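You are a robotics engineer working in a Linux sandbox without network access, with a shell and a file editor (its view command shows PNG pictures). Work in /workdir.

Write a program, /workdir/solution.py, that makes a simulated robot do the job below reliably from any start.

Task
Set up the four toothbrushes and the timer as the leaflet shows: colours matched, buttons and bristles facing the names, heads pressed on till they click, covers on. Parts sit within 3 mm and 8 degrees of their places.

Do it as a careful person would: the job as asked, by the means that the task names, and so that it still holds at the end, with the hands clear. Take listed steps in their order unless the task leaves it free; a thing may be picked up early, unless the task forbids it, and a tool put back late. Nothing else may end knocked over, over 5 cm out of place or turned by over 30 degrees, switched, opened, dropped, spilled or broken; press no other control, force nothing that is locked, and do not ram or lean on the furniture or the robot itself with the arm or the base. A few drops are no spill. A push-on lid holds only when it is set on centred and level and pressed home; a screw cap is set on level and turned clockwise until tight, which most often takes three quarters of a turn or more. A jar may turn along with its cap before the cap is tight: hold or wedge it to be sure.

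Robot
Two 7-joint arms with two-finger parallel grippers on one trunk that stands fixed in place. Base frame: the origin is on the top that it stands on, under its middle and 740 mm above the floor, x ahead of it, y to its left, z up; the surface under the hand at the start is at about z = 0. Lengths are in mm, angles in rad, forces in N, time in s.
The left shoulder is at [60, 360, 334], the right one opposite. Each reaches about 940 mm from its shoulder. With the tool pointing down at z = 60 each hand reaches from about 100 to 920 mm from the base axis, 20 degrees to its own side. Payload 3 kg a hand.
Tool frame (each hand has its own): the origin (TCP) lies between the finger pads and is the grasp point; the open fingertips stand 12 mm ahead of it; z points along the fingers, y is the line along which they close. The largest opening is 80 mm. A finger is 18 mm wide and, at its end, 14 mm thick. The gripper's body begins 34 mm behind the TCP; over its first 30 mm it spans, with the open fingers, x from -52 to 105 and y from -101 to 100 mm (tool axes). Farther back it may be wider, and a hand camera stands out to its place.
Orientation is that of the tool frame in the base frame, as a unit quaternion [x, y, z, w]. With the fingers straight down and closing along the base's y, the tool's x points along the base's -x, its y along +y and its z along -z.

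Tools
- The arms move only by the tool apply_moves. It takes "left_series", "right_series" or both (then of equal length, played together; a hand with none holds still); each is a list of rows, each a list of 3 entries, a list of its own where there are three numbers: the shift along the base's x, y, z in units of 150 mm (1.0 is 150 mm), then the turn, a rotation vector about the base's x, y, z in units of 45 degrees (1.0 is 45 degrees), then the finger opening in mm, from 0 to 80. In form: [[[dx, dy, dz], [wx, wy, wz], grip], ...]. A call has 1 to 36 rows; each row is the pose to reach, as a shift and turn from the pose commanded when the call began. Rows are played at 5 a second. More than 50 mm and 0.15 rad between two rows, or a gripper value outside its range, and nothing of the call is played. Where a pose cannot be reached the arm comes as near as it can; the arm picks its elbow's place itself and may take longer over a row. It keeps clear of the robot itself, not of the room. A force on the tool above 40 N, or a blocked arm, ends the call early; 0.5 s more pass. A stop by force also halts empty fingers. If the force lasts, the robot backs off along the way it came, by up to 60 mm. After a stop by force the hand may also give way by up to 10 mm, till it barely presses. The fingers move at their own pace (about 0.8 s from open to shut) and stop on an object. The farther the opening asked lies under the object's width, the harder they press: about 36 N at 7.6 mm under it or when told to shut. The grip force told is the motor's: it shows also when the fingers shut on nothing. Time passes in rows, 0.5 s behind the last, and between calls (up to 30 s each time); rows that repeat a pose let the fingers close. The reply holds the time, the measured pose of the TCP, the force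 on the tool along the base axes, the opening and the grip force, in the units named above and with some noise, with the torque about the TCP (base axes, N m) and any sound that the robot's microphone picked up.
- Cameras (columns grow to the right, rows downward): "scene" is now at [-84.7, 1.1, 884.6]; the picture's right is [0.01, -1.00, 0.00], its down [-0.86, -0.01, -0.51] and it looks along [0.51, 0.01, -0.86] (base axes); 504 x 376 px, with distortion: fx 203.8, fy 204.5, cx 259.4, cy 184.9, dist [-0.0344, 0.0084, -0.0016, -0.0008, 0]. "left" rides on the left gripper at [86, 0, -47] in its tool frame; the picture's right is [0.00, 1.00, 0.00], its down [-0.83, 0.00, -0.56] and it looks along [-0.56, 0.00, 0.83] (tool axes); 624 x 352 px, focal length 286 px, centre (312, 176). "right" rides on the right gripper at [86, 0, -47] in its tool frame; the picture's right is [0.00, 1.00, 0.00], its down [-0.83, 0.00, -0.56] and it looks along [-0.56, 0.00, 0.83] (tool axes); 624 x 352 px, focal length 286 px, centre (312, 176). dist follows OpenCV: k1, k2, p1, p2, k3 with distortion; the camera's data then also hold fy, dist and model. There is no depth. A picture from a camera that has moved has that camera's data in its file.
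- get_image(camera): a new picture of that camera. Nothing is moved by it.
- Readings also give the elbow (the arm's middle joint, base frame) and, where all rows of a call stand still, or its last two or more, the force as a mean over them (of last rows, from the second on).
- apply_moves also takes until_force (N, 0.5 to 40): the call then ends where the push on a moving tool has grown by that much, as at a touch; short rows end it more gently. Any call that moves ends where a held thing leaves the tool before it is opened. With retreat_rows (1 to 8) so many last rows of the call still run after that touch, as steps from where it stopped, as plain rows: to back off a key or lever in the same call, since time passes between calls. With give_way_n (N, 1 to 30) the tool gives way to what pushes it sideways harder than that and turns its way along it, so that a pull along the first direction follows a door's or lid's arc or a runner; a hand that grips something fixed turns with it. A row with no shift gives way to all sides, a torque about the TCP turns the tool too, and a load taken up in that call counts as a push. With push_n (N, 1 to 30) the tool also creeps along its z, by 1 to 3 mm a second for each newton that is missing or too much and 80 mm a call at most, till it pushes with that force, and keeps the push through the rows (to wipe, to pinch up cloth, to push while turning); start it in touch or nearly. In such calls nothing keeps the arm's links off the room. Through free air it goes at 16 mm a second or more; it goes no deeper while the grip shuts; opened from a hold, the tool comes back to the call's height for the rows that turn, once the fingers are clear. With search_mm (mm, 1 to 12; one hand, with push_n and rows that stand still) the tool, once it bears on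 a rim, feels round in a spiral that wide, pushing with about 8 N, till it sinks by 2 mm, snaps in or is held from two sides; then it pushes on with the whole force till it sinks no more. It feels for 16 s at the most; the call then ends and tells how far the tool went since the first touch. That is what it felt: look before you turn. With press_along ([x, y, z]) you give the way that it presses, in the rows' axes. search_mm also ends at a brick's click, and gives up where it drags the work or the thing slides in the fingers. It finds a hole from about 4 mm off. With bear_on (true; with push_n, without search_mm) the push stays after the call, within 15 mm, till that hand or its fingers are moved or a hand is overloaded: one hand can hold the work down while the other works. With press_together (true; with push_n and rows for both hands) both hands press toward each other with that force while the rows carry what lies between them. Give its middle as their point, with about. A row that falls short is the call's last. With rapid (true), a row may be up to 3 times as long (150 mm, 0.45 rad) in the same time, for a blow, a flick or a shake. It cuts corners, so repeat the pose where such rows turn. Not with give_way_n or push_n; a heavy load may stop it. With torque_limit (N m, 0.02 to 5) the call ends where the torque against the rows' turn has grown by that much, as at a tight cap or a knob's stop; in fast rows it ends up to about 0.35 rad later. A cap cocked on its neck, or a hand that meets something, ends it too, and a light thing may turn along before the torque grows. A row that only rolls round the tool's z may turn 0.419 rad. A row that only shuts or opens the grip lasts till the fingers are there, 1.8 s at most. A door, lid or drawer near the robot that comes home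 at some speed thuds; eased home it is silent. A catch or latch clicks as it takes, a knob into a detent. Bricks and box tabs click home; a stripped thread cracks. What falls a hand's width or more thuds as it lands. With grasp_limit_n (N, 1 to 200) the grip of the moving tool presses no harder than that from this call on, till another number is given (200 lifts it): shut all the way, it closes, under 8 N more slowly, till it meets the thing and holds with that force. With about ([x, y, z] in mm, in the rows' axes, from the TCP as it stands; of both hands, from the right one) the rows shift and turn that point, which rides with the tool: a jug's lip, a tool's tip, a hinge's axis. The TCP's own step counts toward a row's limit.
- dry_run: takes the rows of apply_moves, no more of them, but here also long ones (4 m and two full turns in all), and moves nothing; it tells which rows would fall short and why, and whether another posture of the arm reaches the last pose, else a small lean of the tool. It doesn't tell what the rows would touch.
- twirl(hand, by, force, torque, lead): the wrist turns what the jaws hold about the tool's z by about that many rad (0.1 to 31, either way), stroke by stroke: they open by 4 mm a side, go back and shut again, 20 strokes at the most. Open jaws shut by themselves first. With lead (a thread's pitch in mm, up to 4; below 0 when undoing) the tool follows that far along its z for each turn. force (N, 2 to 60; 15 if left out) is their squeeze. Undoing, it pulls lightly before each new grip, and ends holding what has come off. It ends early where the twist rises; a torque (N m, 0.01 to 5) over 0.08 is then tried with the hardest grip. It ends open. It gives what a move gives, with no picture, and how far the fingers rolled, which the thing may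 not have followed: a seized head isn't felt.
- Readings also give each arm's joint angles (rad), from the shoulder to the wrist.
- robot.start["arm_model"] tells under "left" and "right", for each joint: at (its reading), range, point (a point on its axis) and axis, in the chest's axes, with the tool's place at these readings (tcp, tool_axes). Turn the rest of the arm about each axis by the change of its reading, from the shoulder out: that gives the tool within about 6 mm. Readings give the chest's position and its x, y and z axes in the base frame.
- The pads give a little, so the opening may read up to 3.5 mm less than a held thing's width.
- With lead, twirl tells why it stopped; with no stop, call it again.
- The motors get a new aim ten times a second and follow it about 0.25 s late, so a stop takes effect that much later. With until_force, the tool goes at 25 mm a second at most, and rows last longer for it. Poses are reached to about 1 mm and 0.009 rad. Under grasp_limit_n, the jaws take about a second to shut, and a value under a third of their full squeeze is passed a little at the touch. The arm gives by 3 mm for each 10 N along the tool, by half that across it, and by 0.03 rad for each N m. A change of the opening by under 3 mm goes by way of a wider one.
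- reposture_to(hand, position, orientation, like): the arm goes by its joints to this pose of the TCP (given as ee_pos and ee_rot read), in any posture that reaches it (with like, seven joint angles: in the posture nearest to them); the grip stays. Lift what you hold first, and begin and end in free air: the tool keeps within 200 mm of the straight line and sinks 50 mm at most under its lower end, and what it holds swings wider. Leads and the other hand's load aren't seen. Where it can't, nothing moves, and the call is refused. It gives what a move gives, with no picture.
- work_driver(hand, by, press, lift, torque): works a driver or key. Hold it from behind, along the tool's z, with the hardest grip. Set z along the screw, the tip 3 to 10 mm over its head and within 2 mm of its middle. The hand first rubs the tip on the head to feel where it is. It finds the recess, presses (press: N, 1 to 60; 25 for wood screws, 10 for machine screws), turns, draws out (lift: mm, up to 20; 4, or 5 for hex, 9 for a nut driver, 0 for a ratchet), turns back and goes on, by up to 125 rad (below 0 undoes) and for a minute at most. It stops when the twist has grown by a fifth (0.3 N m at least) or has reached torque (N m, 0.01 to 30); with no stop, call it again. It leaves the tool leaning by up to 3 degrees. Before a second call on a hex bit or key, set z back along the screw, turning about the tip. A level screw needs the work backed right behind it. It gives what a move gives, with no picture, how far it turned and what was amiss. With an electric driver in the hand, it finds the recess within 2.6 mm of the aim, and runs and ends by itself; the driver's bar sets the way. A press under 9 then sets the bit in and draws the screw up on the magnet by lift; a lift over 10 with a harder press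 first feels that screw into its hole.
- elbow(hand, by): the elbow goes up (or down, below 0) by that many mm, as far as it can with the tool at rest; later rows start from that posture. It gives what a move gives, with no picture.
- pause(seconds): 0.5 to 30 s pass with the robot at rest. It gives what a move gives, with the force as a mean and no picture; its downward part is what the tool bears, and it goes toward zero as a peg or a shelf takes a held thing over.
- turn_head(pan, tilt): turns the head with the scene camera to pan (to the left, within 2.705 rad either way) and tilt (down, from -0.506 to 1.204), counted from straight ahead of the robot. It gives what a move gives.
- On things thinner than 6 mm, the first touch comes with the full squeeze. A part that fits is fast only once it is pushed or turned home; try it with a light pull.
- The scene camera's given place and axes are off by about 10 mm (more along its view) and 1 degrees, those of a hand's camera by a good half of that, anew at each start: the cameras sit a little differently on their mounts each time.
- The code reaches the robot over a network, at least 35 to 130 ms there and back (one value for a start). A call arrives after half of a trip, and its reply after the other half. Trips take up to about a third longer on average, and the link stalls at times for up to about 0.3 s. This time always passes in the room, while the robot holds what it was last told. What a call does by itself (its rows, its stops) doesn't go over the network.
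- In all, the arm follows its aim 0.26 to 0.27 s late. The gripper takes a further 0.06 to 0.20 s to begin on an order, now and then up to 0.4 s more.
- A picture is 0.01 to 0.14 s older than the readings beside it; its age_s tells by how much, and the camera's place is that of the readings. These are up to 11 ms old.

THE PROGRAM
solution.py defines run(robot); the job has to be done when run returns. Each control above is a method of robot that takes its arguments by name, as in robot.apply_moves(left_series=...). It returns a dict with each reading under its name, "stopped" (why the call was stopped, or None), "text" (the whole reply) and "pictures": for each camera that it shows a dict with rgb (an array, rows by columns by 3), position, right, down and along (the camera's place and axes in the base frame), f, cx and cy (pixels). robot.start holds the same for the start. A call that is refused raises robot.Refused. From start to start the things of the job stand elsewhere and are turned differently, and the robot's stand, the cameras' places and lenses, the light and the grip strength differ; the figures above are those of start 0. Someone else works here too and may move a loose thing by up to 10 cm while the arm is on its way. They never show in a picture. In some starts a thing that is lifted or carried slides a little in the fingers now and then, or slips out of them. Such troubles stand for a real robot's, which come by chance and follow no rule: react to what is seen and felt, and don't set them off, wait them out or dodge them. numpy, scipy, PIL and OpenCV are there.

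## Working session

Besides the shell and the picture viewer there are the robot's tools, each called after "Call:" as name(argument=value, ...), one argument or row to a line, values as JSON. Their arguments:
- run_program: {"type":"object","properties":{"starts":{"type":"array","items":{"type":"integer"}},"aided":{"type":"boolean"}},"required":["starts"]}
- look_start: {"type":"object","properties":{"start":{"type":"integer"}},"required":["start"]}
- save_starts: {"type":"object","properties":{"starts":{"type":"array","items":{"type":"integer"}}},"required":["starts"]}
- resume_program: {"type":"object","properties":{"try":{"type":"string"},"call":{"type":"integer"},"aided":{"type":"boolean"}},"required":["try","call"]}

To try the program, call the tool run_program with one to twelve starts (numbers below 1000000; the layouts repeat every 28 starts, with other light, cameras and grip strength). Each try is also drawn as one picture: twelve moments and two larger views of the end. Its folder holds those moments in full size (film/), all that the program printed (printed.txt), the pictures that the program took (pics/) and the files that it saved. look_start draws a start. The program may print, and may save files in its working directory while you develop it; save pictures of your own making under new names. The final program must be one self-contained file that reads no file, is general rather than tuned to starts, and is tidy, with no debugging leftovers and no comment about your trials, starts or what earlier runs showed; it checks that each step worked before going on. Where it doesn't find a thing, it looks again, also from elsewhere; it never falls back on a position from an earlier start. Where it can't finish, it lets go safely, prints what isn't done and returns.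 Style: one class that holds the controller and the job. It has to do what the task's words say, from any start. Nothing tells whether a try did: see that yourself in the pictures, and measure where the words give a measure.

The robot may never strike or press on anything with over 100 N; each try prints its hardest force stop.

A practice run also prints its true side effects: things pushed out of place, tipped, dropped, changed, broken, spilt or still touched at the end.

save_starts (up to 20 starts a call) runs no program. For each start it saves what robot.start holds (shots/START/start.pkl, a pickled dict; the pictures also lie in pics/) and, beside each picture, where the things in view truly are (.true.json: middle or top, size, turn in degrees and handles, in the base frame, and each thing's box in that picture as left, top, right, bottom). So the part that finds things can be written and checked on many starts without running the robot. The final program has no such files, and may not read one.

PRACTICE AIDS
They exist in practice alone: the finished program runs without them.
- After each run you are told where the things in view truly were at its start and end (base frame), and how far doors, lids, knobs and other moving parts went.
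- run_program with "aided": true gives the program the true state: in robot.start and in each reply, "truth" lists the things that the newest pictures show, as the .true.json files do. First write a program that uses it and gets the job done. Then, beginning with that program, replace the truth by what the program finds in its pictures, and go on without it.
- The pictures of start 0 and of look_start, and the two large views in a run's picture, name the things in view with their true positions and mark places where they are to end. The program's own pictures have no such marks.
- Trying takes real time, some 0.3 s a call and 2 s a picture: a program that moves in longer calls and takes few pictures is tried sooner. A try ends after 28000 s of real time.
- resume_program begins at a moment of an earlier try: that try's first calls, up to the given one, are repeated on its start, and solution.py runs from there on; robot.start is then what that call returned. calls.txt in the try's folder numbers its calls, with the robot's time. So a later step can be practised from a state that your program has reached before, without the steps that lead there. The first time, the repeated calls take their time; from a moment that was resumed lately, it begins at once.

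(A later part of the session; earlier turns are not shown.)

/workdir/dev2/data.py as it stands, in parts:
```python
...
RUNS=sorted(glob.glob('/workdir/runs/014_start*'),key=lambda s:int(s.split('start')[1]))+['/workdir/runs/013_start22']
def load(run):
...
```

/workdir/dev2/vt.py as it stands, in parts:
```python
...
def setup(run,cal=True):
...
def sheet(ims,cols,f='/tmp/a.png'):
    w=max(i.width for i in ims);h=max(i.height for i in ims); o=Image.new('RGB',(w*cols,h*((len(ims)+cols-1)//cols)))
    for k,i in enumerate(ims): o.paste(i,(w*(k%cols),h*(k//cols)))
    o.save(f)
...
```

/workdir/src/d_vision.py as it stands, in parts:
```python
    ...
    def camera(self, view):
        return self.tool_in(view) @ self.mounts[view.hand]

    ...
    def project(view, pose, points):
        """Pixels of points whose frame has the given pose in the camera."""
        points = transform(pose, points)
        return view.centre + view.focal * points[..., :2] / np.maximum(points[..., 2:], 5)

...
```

```bash
cd /workdir; cat src/d_vision.py
```

```text
    # ------------------------------------------------------------------------------------- seeing
    def new_view(self, hand, picture, tool, opening):
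        """A picture with what goes with it. Its camera's axes are finer than the tool's reading."""
        axes = np.eye(4)
        axes[:3, :3] = Rotation.from_matrix(np.c_[picture["right"], picture["down"], picture["along"]]).as_matrix()
        fine = move(*tool[:3, 3]) @ axes @ inv(MOUNT) @ move(*MOUNT[:3, 3])
        self.slants.append(rotation_vector(tool @ inv(fine)))
        image = picture["rgb"].astype("f4")
        logs = np.log(cv2.GaussianBlur(image, (0, 0), 0.7) + 8)
        relief = cv2.morphologyEx(logs[..., 2], cv2.MORPH_TOPHAT, np.ones((21, 21)))
        tone = np.dstack([logs[..., :2] - logs[..., 1:], relief])
        sample = tone[::6, ::6, :2].reshape(-1, 2)
        wood = sample[(abs(sample - WOOD) < 0.1).all(1)]
        if len(wood) > len(sample) / 4:
            self.casts[hand].append(np.median(wood, 0) - WOOD)
        tone[..., :2] -= np.median(self.casts[hand] or [0], 0)
        return Record(hand=hand, image=image, tone=tone, tool=fine, opening=opening, focal=picture["f"],
                      centre=np.array([picture["cx"], picture["cy"]]) - 0.5)

    def tool_in(self, view):
        tool = view.tool.copy()
        tool[:3, :3] = twist([0, 0, 0, *np.mean(self.slants, 0)])[:3, :3] @ tool[:3, :3]
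        return tool

    def camera(self, view):
        return self.tool_in(view) @ self.mounts[view.hand]

    @staticmethod
    def project(view, pose, points):
        """Pixels of points whose frame has the given pose in the camera."""
        points = transform(pose, points)
        return view.centre + view.focal * points[..., :2] / np.maximum(points[..., 2:], 5)

    def render(self, view, things):
        """Paints the fingers and the things from far to near: each pixel holds the number of a piece."""
        base = inv(self.camera(view))
        bodies = [(Record(pieces=finger_pieces(view.opening)), inv(self.mounts[view.hand]))]
        bodies += [(thing, base @ thing.pose) for thing in things if thing.pose is not None]
        shown = []
        for (thing, pose), piece in ((body, piece) for body in bodies for piece in body[0].pieces):
            points = piece.points[transform(pose, piece.points)[:, Z] > 8]
            if len(points):
                pixels = self.project(view, pose, points).astype("f4")
                hull = cv2.convexHull(pixels, returnPoints=False)[:, 0]
                shown.append(Record(thing=thing, colour=piece.colour, points=points[hull], pixels=pixels[hull],
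                                    depth=norm(transform(pose, piece.centre))))
        shown.sort(key=lambda piece: -piece.depth)
        canvas = np.zeros(view.image.shape[:2], "u1")
        for number, piece in enumerate(shown, 1):
            cv2.fillConvexPoly(canvas, np.rint(piece.pixels * 8).astype("i4"), number, shift=3)
        return canvas, shown

    def evidence(self, thing, poses, views, marks=None):
        """How well the pictures bear out each pose, up to about 1. What other things explain counts for nothing."""
        marks = marks or thing.marks
        sums, counts = np.zeros((2, len(marks), len(poses)))
        for view in views:
            canvas = self.render(view, [other for other in self.things if other is not thing])[0]
            free = np.pad(cv2.dilate(canvas, np.ones((3, 3)))[1:-1, 1:-1] == 0, 1).ravel()
            height, width = canvas.shape
            seen_from = (inv(self.camera(view)) @ poses).astype("f4")
            for k, (colour, _, points) in enumerate(marks):
                u, v = np.moveaxis(self.project(view, seen_from, points.astype("f4")) + 0.5, -1, 0)
                index = v.clip(0, height - 1).astype(int) * width + u.clip(0, width - 1).astype(int)
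                counts[k] += free[index].mean(1)
                sums[k] += (free[index] * likeness(colour, view.tone.reshape(-1, 3)[index])).mean(1)
        return np.array([mark[1] for mark in marks]) @ (sums / (counts + 0.3))

    def best_of(self, thing, poses, views):
        scores = self.evidence(thing, np.array(poses), views)
        return poses[scores.argmax()], scores.max()

    def climb(self, thing, pose, views, steps):
        """Takes the best pose of ever finer grids of shifts (mm) and turns (degrees) on the table."""
        middle = transform(pose, np.vstack([mark[2] for mark in thing.marks])).mean(0)
        for shift, angle in steps:
            pose, score = self.best_of(thing, [
                move(*middle + (x * shift, y * shift, 0)) @ turn(Z, a * angle * DEG) @ move(*-middle) @ pose
                for x, y, a in product(range(-3, 4), range(-3, 4), range(-2, 3) if angle else [0])], views)
        return pose, score

    def sweep(self, thing, views, attitudes, area, step=5):
        """The best pose in an area (low and high corner) for a thing that rests in one of the attitudes."""
        colour, _, points = thing.marks[0]
        middles = transform(attitudes, points.mean(0, keepdims=True))[:, 0]
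        width = np.ptp(transform(attitudes[0], points)[:, :2], axis=0).min()
        spots = np.tile(np.eye(4), (1, 1, 1)).repeat(len(grid := np.mgrid[area[0][X]:area[1][X]:step, area[0][Y]:area[1][Y]:step].reshape(2, -1).T), 0)
        spots[:, :2, 3] = grid
        hints = self.evidence(thing, spots, views, [(colour, 1, circles(min(0.4 * width, 1e3 if thing.kind == "tray" else 7), middles[0, Z]))])
        spots = spots[np.argsort(-hints)[:150 + 600 // len(attitudes)]]
        centred = np.array([move(*-middle[:2]) @ attitude for middle, attitude in zip(middles, attitudes)])
        return self.best_of(thing, (spots[:, None] @ centred).reshape(-1, 4, 4), views)

    def edges(self, thing, view, reach):
        """Matches the thing's visible outline with edges up to so many mm away."""
        canvas, shown = self.render(view, self.things)
        colours = [0] + [piece.colour if piece.thing is thing else 0 for piece in shown]
        found = []
        for number, piece in enumerate(shown, 1):
            if piece.thing is not thing or piece.colour is None or len(piece.pixels) < 3:
                continue
            sides = np.roll(piece.pixels, -1, 0) - piece.pixels
            lengths = norm(sides, axis=1) + 1e-6
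            along = np.arange(0.5, lengths.sum(), max(1.5, lengths.sum() / 150))
            k = np.searchsorted(lengths.cumsum()[:-1], along)
            share = ((along - lengths.cumsum()[k]) / lengths[k] + 1)[:, None]
            points = piece.points[k] * (1 - share) + np.roll(piece.points, -1, 0)[k] * share
            pixels = self.project(view, inv(self.camera(view)) @ thing.pose, points)
            normals = sides[k][:, ::-1] / lengths[k, None] * (1, -1)
            span = np.clip(reach * view.focal / piece.depth, 1.5, 14)
            keep = ((pixels > span + 3) & (pixels < np.array(canvas.shape[::-1]) - span - 4)).all(1)
            points, pixels, normals = points[keep], pixels[keep], normals[keep]
            inner, outer = (canvas[tuple(np.rint(pixels + step * normals).astype(int).T[::-1])] for step in (-1.5, 2.5))
            keep = (inner == number) & (outer < number) & np.array([colours[n] != piece.colour for n in outer], bool)
            if keep.any():
                offsets, quality = self.step_edges(view, pixels[keep], normals[keep], span, piece.colour)
                found.append(np.c_[points[keep], pixels[keep] + offsets[:, None] * normals[keep], normals[keep], quality])
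        return np.vstack(found) if found else np.zeros((0, 8))

    @staticmethod
    def step_edges(view, pixels, normals, span, colour):
        """Finds, along each normal, where the colour ends; gives the offsets and their quality (0 to 1)."""
        offsets = np.arange(-np.ceil(span) - 2, np.ceil(span) + 2.1, 0.5)
        lines = pixels[:, None] + offsets[:, None] * normals[:, None]

        def read(image, aside=0.0):
            return cv2.remap(image, (lines + aside * normals[:, None, ::-1] * (1, -1)).astype("f4"), None, cv2.INTER_LINEAR)

        profile = (read(view.image, -0.8) + read(view.image) + read(view.image, 0.8)) / 3
        slope = norm(profile[:, 2:] - profile[:, :-2], axis=2)[:, 2:-2]
        before, here, after = slope[:, :-2], slope[:, 1:-1], slope[:, 2:]
        unlike = unlikeness(colour, read(view.tone))
        inside, outside = np.minimum(unlike[:, :-8], unlike[:, 1:-7]), unlike[:, 8:]
        quality = ((here >= before) & (here >= after)) * here / (here + 10) / (1 + (inside / 2.5) ** 2)
        quality *= (0.6 + (outside - inside) / 4).clip(0, 1)
        best = np.arange(len(pixels)), (quality * np.exp(-0.5 * (offsets[4:-4] / span) ** 2)).argmax(1)
        bend = np.minimum(before[best] - 2 * here[best] + after[best], -1e-3)
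        return offsets[4:-4][best[1]] + (0.25 * (before[best] - after[best]) / bend).clip(-0.25, 0.25), quality[best]

    def misses(self, view, pose, matches):
        """How many pixels the outline lies off its matched edges, for a pose in the camera."""
        return ((self.project(view, pose, matches[:, :3]) - matches[:, 3:5]) * matches[:, 5:7]).sum(1)

    def fit(self, thing, views, spread, frame=None, reaches=(4, 2, 1)):
        """Refines a thing's pose on its edges and gives the share of its outline that they bear out.

        The spread tells how far it may shift (mm) and turn (degrees) in a frame, by default at its foot."""
        frame = move(*thing.pose[:3, 3]) if frame is None else frame
        scale, relative, change = np.array(spread) * (1, 1, 1, DEG, DEG, DEG), inv(frame) @ thing.pose, np.zeros(6)
        cameras = [inv(self.camera(view)) @ frame for view in views]
        for reach in reaches:
            matches = [self.edges(thing, view, reach) for view in views]
            quality = np.concatenate([found[:, 7] for found in matches])

            def misses(trial):
                pose = twist(trial * scale) @ relative
                return np.concatenate([self.misses(view, camera @ pose, found)
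                                       for view, camera, found in zip(views, cameras, matches)])

            slopes = np.stack([misses(change + step) - misses(change) for step in np.eye(6) / 100], 1) * 100
            for tolerance in (reach, reach * 0.7, reach * 0.5, reach * 0.5):
                error = misses(change)
                weighted = slopes.T * quality / (1 + (error / tolerance) ** 2)
                change -= np.linalg.solve(weighted @ slopes + np.eye(6), weighted @ error + change)
            thing.pose = frame @ twist(change * scale) @ relative
        return (quality / (1 + (misses(change) / 1.2) ** 2)).sum() / (len(quality) + 5)

    def calibrate(self, views):
        """Finds how each camera really sits on its hand, together with the stand's pose, from the name labels."""
        stand, mounts, change = self.stand.pose, dict(self.mounts), np.zeros(15)
        scale = np.r_[20, 20, 0.2, np.tile([4, 4, 4, 0.01, 0.01, 0.01], 2)]

        def apply(trial):
            trial = trial * scale
            self.stand.pose = stand @ move(*trial[:2]) @ turn(Z, trial[2])
            self.mounts = {hand: mounts[hand] @ twist(six) for hand, six in zip(HANDS, trial[3:].reshape(2, 6))}

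        for reach in (10, 7, 4, 2, 1):
            matches = [(view, self.tool_in(view), found[found[:, 7] > 0.3]) for view in views
                       for found in [self.edges(self.stand, view, reach)]]

            def misses(trial):
                apply(trial)
                return np.concatenate([self.misses(view, inv(tool @ self.mounts[view.hand]) @ self.stand.pose, found)
                                       for view, tool, found in matches] + [trial * 0.5])

            change = least_squares(misses, change, loss="soft_l1", f_scale=0.2 * reach, max_nfev=12).x
            error = misses(change)
        return np.median(abs(error)), len(error)
```

```bash
cd /workdir; cat dev2/survey0.py dev2/fake.py dev2/data.py dev2/vt.py dev2/t3.py
```

```text
import pickle, time
class Failure(Exception): pass
PARK = np.array([0, -1.25, 0, 2.45, 0, 1.94, 0])
READY = np.array([0, -0.85, 0, 2.8, 0, 1.19, 0])
SURVEY = [(400, 380, 0, 75, 420), (330, 480, 90, 62, 400), (220, 330, 180, 62, 400), (330, 150, -90, 62, 400), (400, 120, 0, 62, 420)]
class S:
    def __init__(self, robot):
        self.robot = robot; self.state = dict(robot.start); self.views = []; self.truth = {}
        self.rng = np.random.default_rng(0); self.logf = open('log.txt', 'w')
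        I = np.eye(4)
        self.room = [prism(move(400), 2000, 2000, -100, 0), prism(move(y=1020), 2000, 500, -100, 2000), prism(move(y=-1020), 2000, 500, -100, 2000),
                     prism(move(1150), 500, 2000, -100, 2000), prism(move(950), 500, 2000, 630, 2000),
                     prism(I, 55, 55, 0, 100, 55), prism(turn(Y, -6 * DEG), 35, 35, 0, 950, 20), prism(move(-85), 70, 90, 820, 980)]
        for h in HANDS:
            f = move(*SHOULDER[h][:2])
            self.room += [prism(f @ move(-40), 115, 100, 0, 150, 50), prism(f, 75, 75, 0, 400, 75), prism(f, 130, 130, 250, 400, 130)]
        self.extra = [prism(move(400), 2000, 2000, 0, 160), prism(move(930), 480, 400, 0, 270)]
        self.n = 0
        self.note(robot.start)
    def note(self, r):
        for t in r.get('truth') or []:
            if 'centre' in t: self.truth[(t['name'], tuple(t['centre']))] = t
    def log(self, *a): print(*a, file=self.logf, flush=True)
    def call(self, name, **kw):
        r = getattr(self.robot, name)(**kw); self.n += 1; self.state.update(r); self.note(r)
        if r.get('stopped'): print('STOP', name, r['stopped']); self.log('STOP', r['text'])
        return r
    def joints(self, h): return np.array(self.state[h + '_joint angles'])
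    def tool(self, h):
        p = move(*self.state[h + '_ee_pos']); p[:3, :3] = Rotation.from_quat(self.state[h + '_ee_rot']).as_matrix(); return p
    def obstacles(self, hand):
        other = HANDS[hand == 'left']; L = link_poses(other, self.joints(other))
        return np.array(self.room + self.extra + [prism(L[2] @ move(45), 110, 120, 0, 390, 70), prism(L[3] @ move(-60), 95, 130, -60, 450, 70),
                                                  prism(L[5] @ move(-60), 90, 70, -70, 100, 40), prism(L[6] @ move(30), 90, 108, -140, 14, 30)])
    def gaps(self, hand, joints, opening, obstacles):
        links = link_poses(hand, joints)
        tool = HAND_SPHERES + [(x, s * (y + opening / 2), z, r) for x, y, z, r in FINGER_SPHERES for s in (-1, 1)]
        groups = [(links[k], np.array(s, float)) for k, s in {**ARM_SPHERES, 6: tool}.items()]
        pts = np.concatenate([transform(p, s[:, :3]) for p, s in groups], -2); rad = np.concatenate([s[:, 3] for _, s in groups])
        return (distances(pts, obstacles) - rad[:, None]).min(-2)
    def reach(self, hand, tool, opening, obstacles, least):
        q = postures(hand, tool)
        if not len(q): return np.inf, None
        cost = .4 * q[:, 2] ** 2 + .5 * q[:, 4] ** 2 + (660 - link_poses(hand, q)[3][:, 2, 3]) / 200 + 4 * np.maximum(q[:, 3] - 2.8, 0)
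        best = np.argsort(cost)[:24:3]; q, cost = q[best], cost[best]
        g = self.gaps(hand, q, opening, obstacles)
        cost = np.where(g.min(1) > least, cost + ((np.maximum(least + 13 - g, 0) / 8) ** 2).sum(1), np.inf)
        return cost.min(), q[cost.argmin()]
    def route(self, hand, start, goal, clear):
        ends = link_poses(hand, np.array([start, goal]))[-1]
        def lifted(k, q, height):
            rise = height - ends[k, 2, 3]
            c = postures(hand, move(z=rise) @ ends[k]) if rise > 20 else []
            return [c[norm(c - q, axis=1).argmin()]] if len(c) else []
        for height, via in product((0, 200, 260, 320), ([], [np.r_[READY[:6], (start[6] + goal[6]) / 2]])):
            route = [start] + lifted(0, start, height) + via + lifted(1, goal, height) + [goal]
            if all(map(clear, route, route[1:])): return route, height + len(via)
        trees = [[start]], [[goal]]
        for k in range(1200):
            own, other = trees[k % 2], trees[1 - k % 2]
            aim = self.rng.normal((start + goal + READY) / 3, .2 + abs(goal - start) / 2).clip(JOINT_LOW, JOINT_HIGH)
            stem = min(own, key=lambda way: norm(way[-1] - aim))
            node = stem[-1] + (aim - stem[-1]) * self.rng.uniform(.1, 1)
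            if clear(stem[-1], node):
                own.append(stem + [node])
                mate = min(other, key=lambda way: norm(way[-1] - node))
                if clear(node, mate[-1]):
                    route = (own[-1] + mate[::-1])[::1 - 2 * (k % 2)]
                    short = [0]
                    while short[-1] < len(route) - 1:
                        short.append(next(j for j in range(len(route) - 1, 0, -1) if j == short[-1] + 1 or clear(route[short[-1]], route[j])))
                    return [route[j] for j in short], 1000 + k
        raise Failure('no way')
    def travel(self, hand, goal):
        start = self.joints(hand); obs = self.obstacles(hand); g = self.state[hand + '_opening']
        need = np.minimum(15, self.gaps(hand, np.array([start, goal]), g, obs).min(0) - 3)
        route, n = self.route(hand, start, goal, lambda a, b: (self.gaps(hand, np.linspace(a, b, 3 + int(norm(b - a) / .04)), g, obs) >= need).all())
        legs = zip(route, route[1:])
        for a, b in legs:
            for q in np.linspace(a, b, 2 + int(abs(b - a)[:6].max() / .9))[1:]:
                T = link_poses(hand, q)[-1]; t0 = self.state['t']; q0 = self.joints(hand)
                self.call('reposture_to', hand=hand, position=T[:3, 3].tolist(), orientation=Rotation.from_matrix(T[:3, :3]).as_quat().tolist(), like=q.tolist())
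                self.log(hand, 'route', n, 'dt %.1f dq %.2f' % (self.state['t'] - t0, abs(q - q0).max()), 'qerr %.3f' % abs(self.joints(hand) - q).max(), (self.tool(hand) - T)[:3, 3].round(1), q.round(2))
    def look_at(self, hand, point, azimuth, pitch, distance):
        obs = self.obstacles(hand); opts = []
        for da, dp, k in product(range(-180, 180, 20), (0, -12, 12, 24), (1, 1.2, .85)):
            if pitch + dp > 92: continue
            cam = move(*point) @ turn(Z, (azimuth + da) * DEG) @ turn(Y, (pitch + dp - 55.83) * DEG) @ DOWN @ move(*-MOUNT[:3, 3]) @ MOUNT @ move(z=-k * distance)
            opts.append(((da / 25) ** 2 + (dp / 12) ** 2 + (k != 1), cam @ inv(MOUNT), (da, dp, k)))
        best = (np.inf, None, None)
        for c, T, tag in sorted(opts, key=lambda o: o[0]):
            if c > best[0]: break
            e, q = self.reach(hand, T, 80, obs, 10)
            if c + e < best[0]: best = (c + e, q, tag)
        self.log('look', hand, point, azimuth, best[0], best[2])
        if best[1] is None: return
        self.travel(hand, best[1]); self.call('pause', seconds=.5); self.snap(hand)
    def snap(self, hand):
        r = self.call('get_image', camera=hand); P = r['pictures'][hand]
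        self.views.append(dict(hand=hand, n=self.n, pic={k: v for k, v in P.items() if k != 'rgb'}, truth=r.get('truth'), tool=self.tool(hand), opening=self.state[hand + '_opening'],
                               joints={h: self.joints(h) for h in HANDS}))
    def run(self):
        for h in HANDS: self.travel(h, PARK)
        r = self.call('get_image', camera='scene'); self.scene = dict(n=self.n, pic={k: v for k, v in r['pictures']['scene'].items() if k != 'rgb'}, truth=r.get('truth'))
        find = lambda w: [t for (n, _), t in self.truth.items() if w in n][-1]
        st = find('stand')
        St = move(*st['centre'][:2]) @ turn(Z, st['yaw'] * DEG)
        wide = self.extra[1]
        for h in HANDS:
            self.extra[1] = wide
            for x, y, az, p, d in SURVEY: self.look_at(h, (x, y * SIDE[h], 0), az * SIDE[h], p, d)
            if any('leaflet' in n for n, _ in self.truth):
                lf = find('leaflet'); L = move(*lf['centre'][:2]) @ turn(Z, lf['yaw'] * DEG)
                self.extra[1] = prism(L @ move(y=30), 215, 85, 0, 270)
            for u, az, p, d in ((-50, 70, 72, 260), (0, 0, 45, 270), (60, -90, 62, 250), (0, -170, 56, 270)):
                self.look_at(h, (St @ [u, -25, 30, 1])[:3], az * SIDE[h], p, d)
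            self.travel(h, PARK)
def run(robot):
    s = S(robot); t = time.time()
    try: s.run()
    finally: pickle.dump(dict(views=s.views, scene=getattr(s, 'scene', None), truth=list(s.truth.values())), open('views.pkl', 'wb')); print('real', round(time.time() - t), 'sim', s.state['t'])
import sys,pickle,os; sys.path.insert(0,'/workdir')
import numpy as np
from scipy.spatial.transform import Rotation
import solution as M
class Fake:
    class Refused(Exception): pass
    def __init__(s,n):
        s.start=pickle.load(open(f'/workdir/shots/{n}/start.pkl','rb'))
        import json; t=json.load(open(f'/workdir/shots/{n}/pics/000_scene.true.json')); s.start['truth']=t['things'] if isinstance(t,dict) else t; s.t=0
    def reposture_to(s,hand,position,orientation,like): s.t+=2; return {hand+'_ee_pos':position,hand+'_ee_rot':orientation,hand+'_joint angles':like,'t':s.t}
    def pause(s,seconds): return {}
    def get_image(s,camera): return {'pictures':{camera:s.start['pictures'][camera]}}
os.makedirs('/tmp/f',exist_ok=True); os.chdir('/tmp/f')
for n in map(int,sys.argv[1:]):
    try: M.run(Fake(n))
    except Exception as e: print(n,'ERR',repr(e))
    L=open('log.txt').read().splitlines()
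    print(n,[l.split(' (')[-1][:-1].replace(' ','') for l in L if l.startswith('look')],[int(l.split()[2]) for l in L if 'route' in l and l.split()[2]!='0'])
import sys,glob,pickle,json,os; sys.path.insert(0,'/workdir/src')
from a_head import *
from PIL import Image, ImageDraw
np.set_printoptions(suppress=True,precision=2,linewidth=170)
RUNS=sorted(glob.glob('/workdir/runs/014_start*'),key=lambda s:int(s.split('start')[1]))+['/workdir/runs/013_start22']
def load(run):
    d=pickle.load(open(run+'/views.pkl','rb')); n=int(run.split('start')[1])
    fs=[f for f in sorted(glob.glob(run+'/pics/*.png')) if 'scene' not in f and '/000_' not in f]
    assert len(fs)==len(d['views'])
    for f,v in zip(fs,d['views']): v['rgb']=np.array(Image.open(f).convert('RGB')); v['file']=f
    T={(t['name'],tuple(t['centre'])):t for t in d['truth']}
    for f in glob.glob(f'/workdir/shots/{n%28}/pics/*.true.json'):
        t=json.load(open(f))
        for e in (t['things'] if isinstance(t,dict) else t):
            if 'centre' in e and 'size' in e and not any(k[0]==e['name'] and norm(np.subtract(k[1],e['centre']))<10 for k in T): T[(e['name'],tuple(e['centre']))]=e
    d['truth']=list(T.values()); d['n']=n
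    return d
def given(v):
    P=v['pic']; c=move(*P['position']); c[:3,:3]=Rotation.from_matrix(np.stack([P['right'],P['down'],P['along']],1)).as_matrix(); return c
def proj(cam,X):
    d=transform(inv(cam),np.asarray(X,float)); return d[...,:2]/np.maximum(d[...,2:],1)*286.1+[311.5,175.5]
def tpose(t): return move(t['centre'][0],t['centre'][1],t['foot_top_z'][0])@turn(Z,t['yaw']*DEG)
def named(d,w): return [t for t in d['truth'] if w in t['name'] and 'size' in t]
from data import *
import time
exec(open('/workdir/src/b_things.py').read())
exec('class V:\n'+open('/workdir/src/d_vision.py').read())
KIND={'handle':'handle','ring':'ring','cover':'cover','head':'head','timer':'timer'}
def setup(run,cal=True):
    d=load(run); s=V(); s.slants=[]; s.casts={h:[] for h in HANDS}; s.mounts={h:MOUNT for h in HANDS}; s.things=[]; s.d=d
    s.views=[s.new_view(v['hand'],dict(v['pic'],rgb=v['rgb']),v['tool'],v['opening']) for v in d['views']]
    s.stand=new_thing('stand'); s.things=[s.stand]; s.stand.pose=tpose(named(d,'stand')[0]); s.true=[]
    for t in d['truth']:
        w=t['name'].split()
        if w[-1] in KIND and 'size' in t:
            th=new_thing(w[-1],{'timer':'purple','cover':'aqua','head':'white'}.get(w[-1],w[0])); th.pose=tpose(t)
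            if w[-1]=='head': th.pose=th.pose@move(y=2)
            th.t=t; th.true=th.pose; s.true.append(th)
    f=f'/tmp/cal_{os.path.basename(run)}.pkl'
    if cal and os.path.exists(f): s.mounts,s.stand.pose=pickle.load(open(f,'rb'))
    return s
def six(p): return np.r_[p[:3,3],rotation_vector(p)/DEG]
def overlay(s,view,things,c=None,half=60,sc=4,edges=None):
    cv,sh=s.render(view,things)
    if c is None: c=s.project(view,inv(s.camera(view))@things[-1].pose,things[-1].pieces[0].points.mean(0)[None]*.5+things[-1].pieces[-1].centre*.5)[0]
    x0,y0=int(c[0])-half,int(c[1])-half
    im=Image.fromarray(view.image.astype('u1')).crop((x0,y0,x0+2*half,y0+2*half)).resize((2*half*sc,)*2,Image.BICUBIC); dr=ImageDraw.Draw(im)
    for p in sh:
        q=(p.pixels-[x0,y0]+.5)*sc
        if abs(q).max()<1e4: dr.line([tuple(a) for a in np.r_[q,q[:1]]],fill=(255,255,0))
    if edges is not None:
        for e in edges:
            q=(e[3:5]-[x0,y0]+.5)*sc
            if e[7]>.1: dr.ellipse([*(q-1),*(q+1)],fill=(255,0,0) if e[7]>.4 else (0,0,255))
    return im.rotate(180)
def sheet(ims,cols,f='/tmp/a.png'):
    w=max(i.width for i in ims);h=max(i.height for i in ims); o=Image.new('RGB',(w*cols,h*((len(ims)+cols-1)//cols)))
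    for k,i in enumerate(ims): o.paste(i,(w*(k%cols),h*(k//cols)))
    o.save(f)
if __name__=='__main__':
    for run in RUNS:
        s=setup(run,False); T=s.stand.pose; t=time.time(); s.stand.pose=T@move(3,-2)@turn(Z,.02)
        r=s.calibrate(s.views); print(s.d['n'],'%.2f %d %.1fs'%(*r,time.time()-t),six(inv(T)@s.stand.pose)[[0,1,5]],*[six(inv(MOUNT)@s.mounts[h]) for h in HANDS],np.mean(s.slants,0)*1000)
        pickle.dump((s.mounts,s.stand.pose),open(f'/tmp/cal_{os.path.basename(run)}.pkl','wb'))
from vt import *
def yaws(step,span=360): return turn(Z,np.arange(0,span,step)*DEG)
DESK=((60,-700),(680,700))
for run in RUNS[int(sys.argv[1])::2]:
    s=setup(run); cal=s.mounts; T=s.stand.pose; s.mounts={h:MOUNT for h in HANDS}; s.stand.pose=None; t=time.time()
    vs=s.views[:5]+s.views[9:14]
    p,sc=s.sweep(s.stand,vs,yaws(4),((60,-350),(520,350))); p,sc=s.climb(s.stand,p,vs,[(2,1)]); out=['%d stand %.2f %s'%(s.d['n'],sc,six(inv(T)@p)[[0,1,5]].round())]
    s.stand.pose=T
    lf=new_thing('leaflet'); p,sc=s.best_of(lf,[move(x,y)@turn(Z,(a-90)*DEG) for x,y,a in product(range(380,620,7),range(-200,201,20),range(-15,16,3))],vs); p,sc=s.climb(lf,p,vs,[(4,1)])
    lf.pose=p; s.things.append(lf); tl=named(s.d,'leaflet'); out.append('leaf %.2f %s'%(sc,six(inv(tpose(tl[0]))@p)[[0,1,5]].round() if tl else six(p)[[0,1,5]].round()))
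    w=new_thing('wall')
    for a,rng in((0,range(450,800,5)),(180,range(450,800,5)),(-90,range(600,850,5))):
        p,sc=s.best_of(w,[turn(Z,a*DEG)@move({0:380,180:-380,-90:0}[a]+o,d) for d in rng for o in ((0,) if a!=-90 else (-400,400))],vs); out.append('%.2f %s'%(sc,p[:2,3].round()))
    s.mounts=cal; print(*out,'%.1fs'%(time.time()-t)); t=time.time(); out=[]
    for k in range(2):
        tr=new_thing('tray'); p,sc=s.sweep(tr,vs,yaws(6,180),((150,-600),(600,-50)) if k else ((150,50),(600,600)),8); p,sc=s.climb(tr,p,vs,[(3,2),(1,.7)]); out.append('tray %.2f %s'%(sc,six(p)[[0,1,5]].round()))
    print('  ',*out,[(t['centre'][:2],t['yaw']) for t in named(s.d,'tray')],'%.1fs'%(time.time()-t)); t=time.time(); out=[]
    cols=('blue','pink','green','orange')
    for kind,c in [('handle',c) for c in cols]+[('timer','purple')]+[('ring',c) for c in cols]+[('cover','aqua')]*5+[('head','white')]*5:
        th=new_thing(kind,c); p,sc=s.sweep(th,vs,move(z=10 if kind=='ring' else 3)[None],DESK); p,sc=s.climb(th,p,vs,[(1.5,0)])
        e=min([norm((x.pose-p)[:2,3]) for x in s.true if x.kind==kind and x.colour==c]+[999]); out.append('%s %.2f/%.0f'%(kind[:2],sc,e))
        if e<10 or sc>.4: th.pose=p; s.things.append(th)
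    print('  ',*out,'%.1fs'%(time.time()-t))
```

View /workdir/start0/pics/000_scene.png

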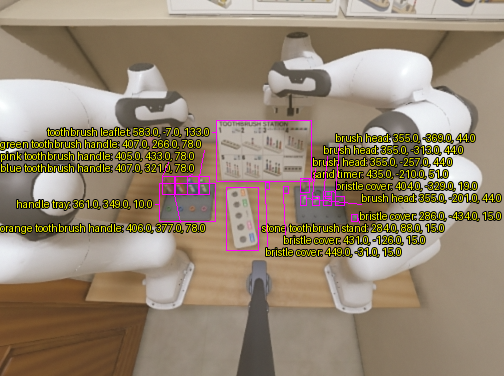

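```bash
cd /workdir/dev2; cat > /tmp/v1.py <<'E'
import sys; sys.path.insert(0,'/workdir/dev2')
from vt import *
d=load(RUNS[0])
sheet([Image.fromarray(d['views'][k]['rgb']).rotate(180) for k in (0,4,9,10,12,15)],2,'/tmp/a.png')
for t in d['truth']: print(t['name'],t['centre'],t.get('size'),t.get('yaw'))
E
python3 /tmp/v1.py
```

```text
stone toothbrush stand [232.0, -63.0, 15.0] [290.0, 100.0, 30.0] -53.0
blue toothbrush handle [359.0, 209.0, 78.0] [26.0, 26.0, 148.0] -87.0
blue marker ring [266.0, 260.0, 14.0] [21.0, 21.0, 8.0] -87.0
bristle cover [279.0, -473.0, 19.0] [17.0, 20.0, 30.0] 179.0
pink toothbrush handle [353.0, 321.0, 78.0] [26.0, 26.0, 148.0] -87.0
pink marker ring [272.0, 149.0, 14.0] [21.0, 21.0, 8.0] -87.0
bristle cover [393.0, -330.0, 19.0] [17.0, 20.0, 30.0] -59.0
green toothbrush handle [362.0, 153.0, 78.0] [26.0, 26.0, 148.0] -87.0
green marker ring [263.0, 316.0, 14.0] [21.0, 21.0, 8.0] -87.0
orange toothbrush handle [356.0, 265.0, 78.0] [26.0, 26.0, 148.0] -87.0
orange marker ring [269.0, 205.0, 14.0] [21.0, 21.0, 8.0] -87.0
bristle cover [190.0, -281.0, 15.0] [17.0, 20.0, 30.0] 67.0
sand timer [261.0, -324.0, 21.0] [26.0, 26.0, 94.0] -116.0
brush head [321.0, -311.0, 44.0] [14.0, 18.0, 80.0] -90.0
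brush head [321.0, -367.0, 44.0] [14.0, 18.0, 80.0] -90.0
brush head [322.0, -423.0, 44.0] [14.0, 18.0, 80.0] -90.0
bristle cover [185.0, -520.0, 15.0] [17.0, 20.0, 30.0] 175.0
```

View /tmp/a.png

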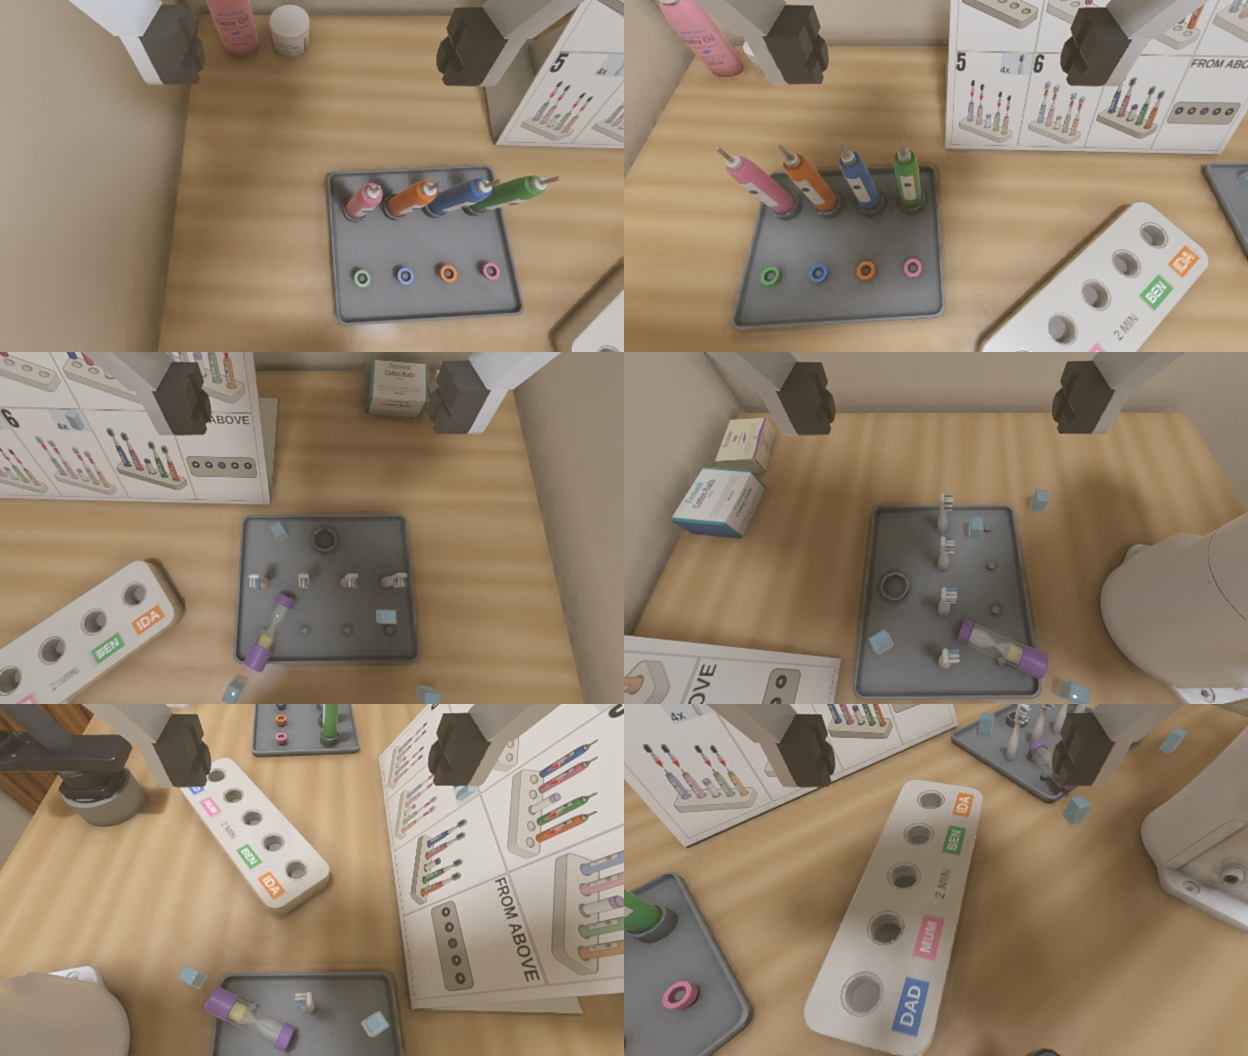

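```bash
cd /workdir/dev2; cat > /tmp/v2.py <<'E'
import sys; sys.path.insert(0,'/workdir/dev2')
from vt import *
for run in RUNS[:8]:
    s=setup(run); out=[]
    for side,vs in ((1,s.views[:2]),(-1,s.views[9:11])):
        ys=np.arange(440,830,5)*side; prof=[]
        for y in ys:
            P=np.array([(x,y,0) for x in range(250,560,10)],float); val=[]
            for v in vs:
                px=np.rint(s.project(v,inv(s.camera(v)),P)).astype(int); ok=(px>0).all(1)&(px<[623,351]).all(1)
                val+=list(v.tone[px[ok,1],px[ok,0],:2])
            prof.append(np.median(val,0) if val else [np.nan]*2)
        prof=np.array(prof); k=np.nanargmax(prof[:-3,1]-prof[3:,1])
        out.append('%d: gb %s rg %s'%(ys[k+1],(prof[max(k-6,0):k+10:3,1]*100).round(),(prof[max(k-6,0):k+10:3,0]*100).round()))
    print(s.d['n'],*out)
E
python3 /tmp/v2.py 2>&1 | sed 's/\. / /g; s/\.\]/]/g'
```

```text
1 570: gb [37 37 37 28 26 23] rg [25 25 25 18 17 17] -720: gb [27 27 27 16 16 15] rg [19 19 19 12 12 12]
3 570: gb [38 37 37 27 25 23] rg [24 24 24 16 16 16] -720: gb [27 27 28 16 15 15] rg [19 19 19 12 13 12]
6 620: gb [32 31 30 17 15 13] rg [22 21 20 13 13 12] -670: gb [28 26 26 15 14 13] rg [19 18 18 12 12 11]
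9 570: gb [37 37 36 27 25 24] rg [24 24 24 17 17 16] -720: gb [28 28 28 17 17 15] rg [19 20 19 13 13 13]
12 670: gb [29 29 29 17 16 15] rg [20 20 20 13 13 13] -620: gb [39 39 38 24 23 21] rg [26 25 25 17 17 16]
16 670: gb [28 28 27 16 15 14] rg [19 19 19 13 13 12] -620: gb [36 35 33 20 18 17] rg [24 23 22 15 15 14]
19 570: gb [37 36 36 26 24 22] rg [25 25 25 17 17 17] -720: gb [30 30 30 19 18 17] rg [21 20 21 14 14 14]
23 770: gb [29 29 29 17 16 16] rg [19 19 20 15 15 14] -520: gb [39 40 40 31 29 28] rg [27 27 27 20 19 19]
```

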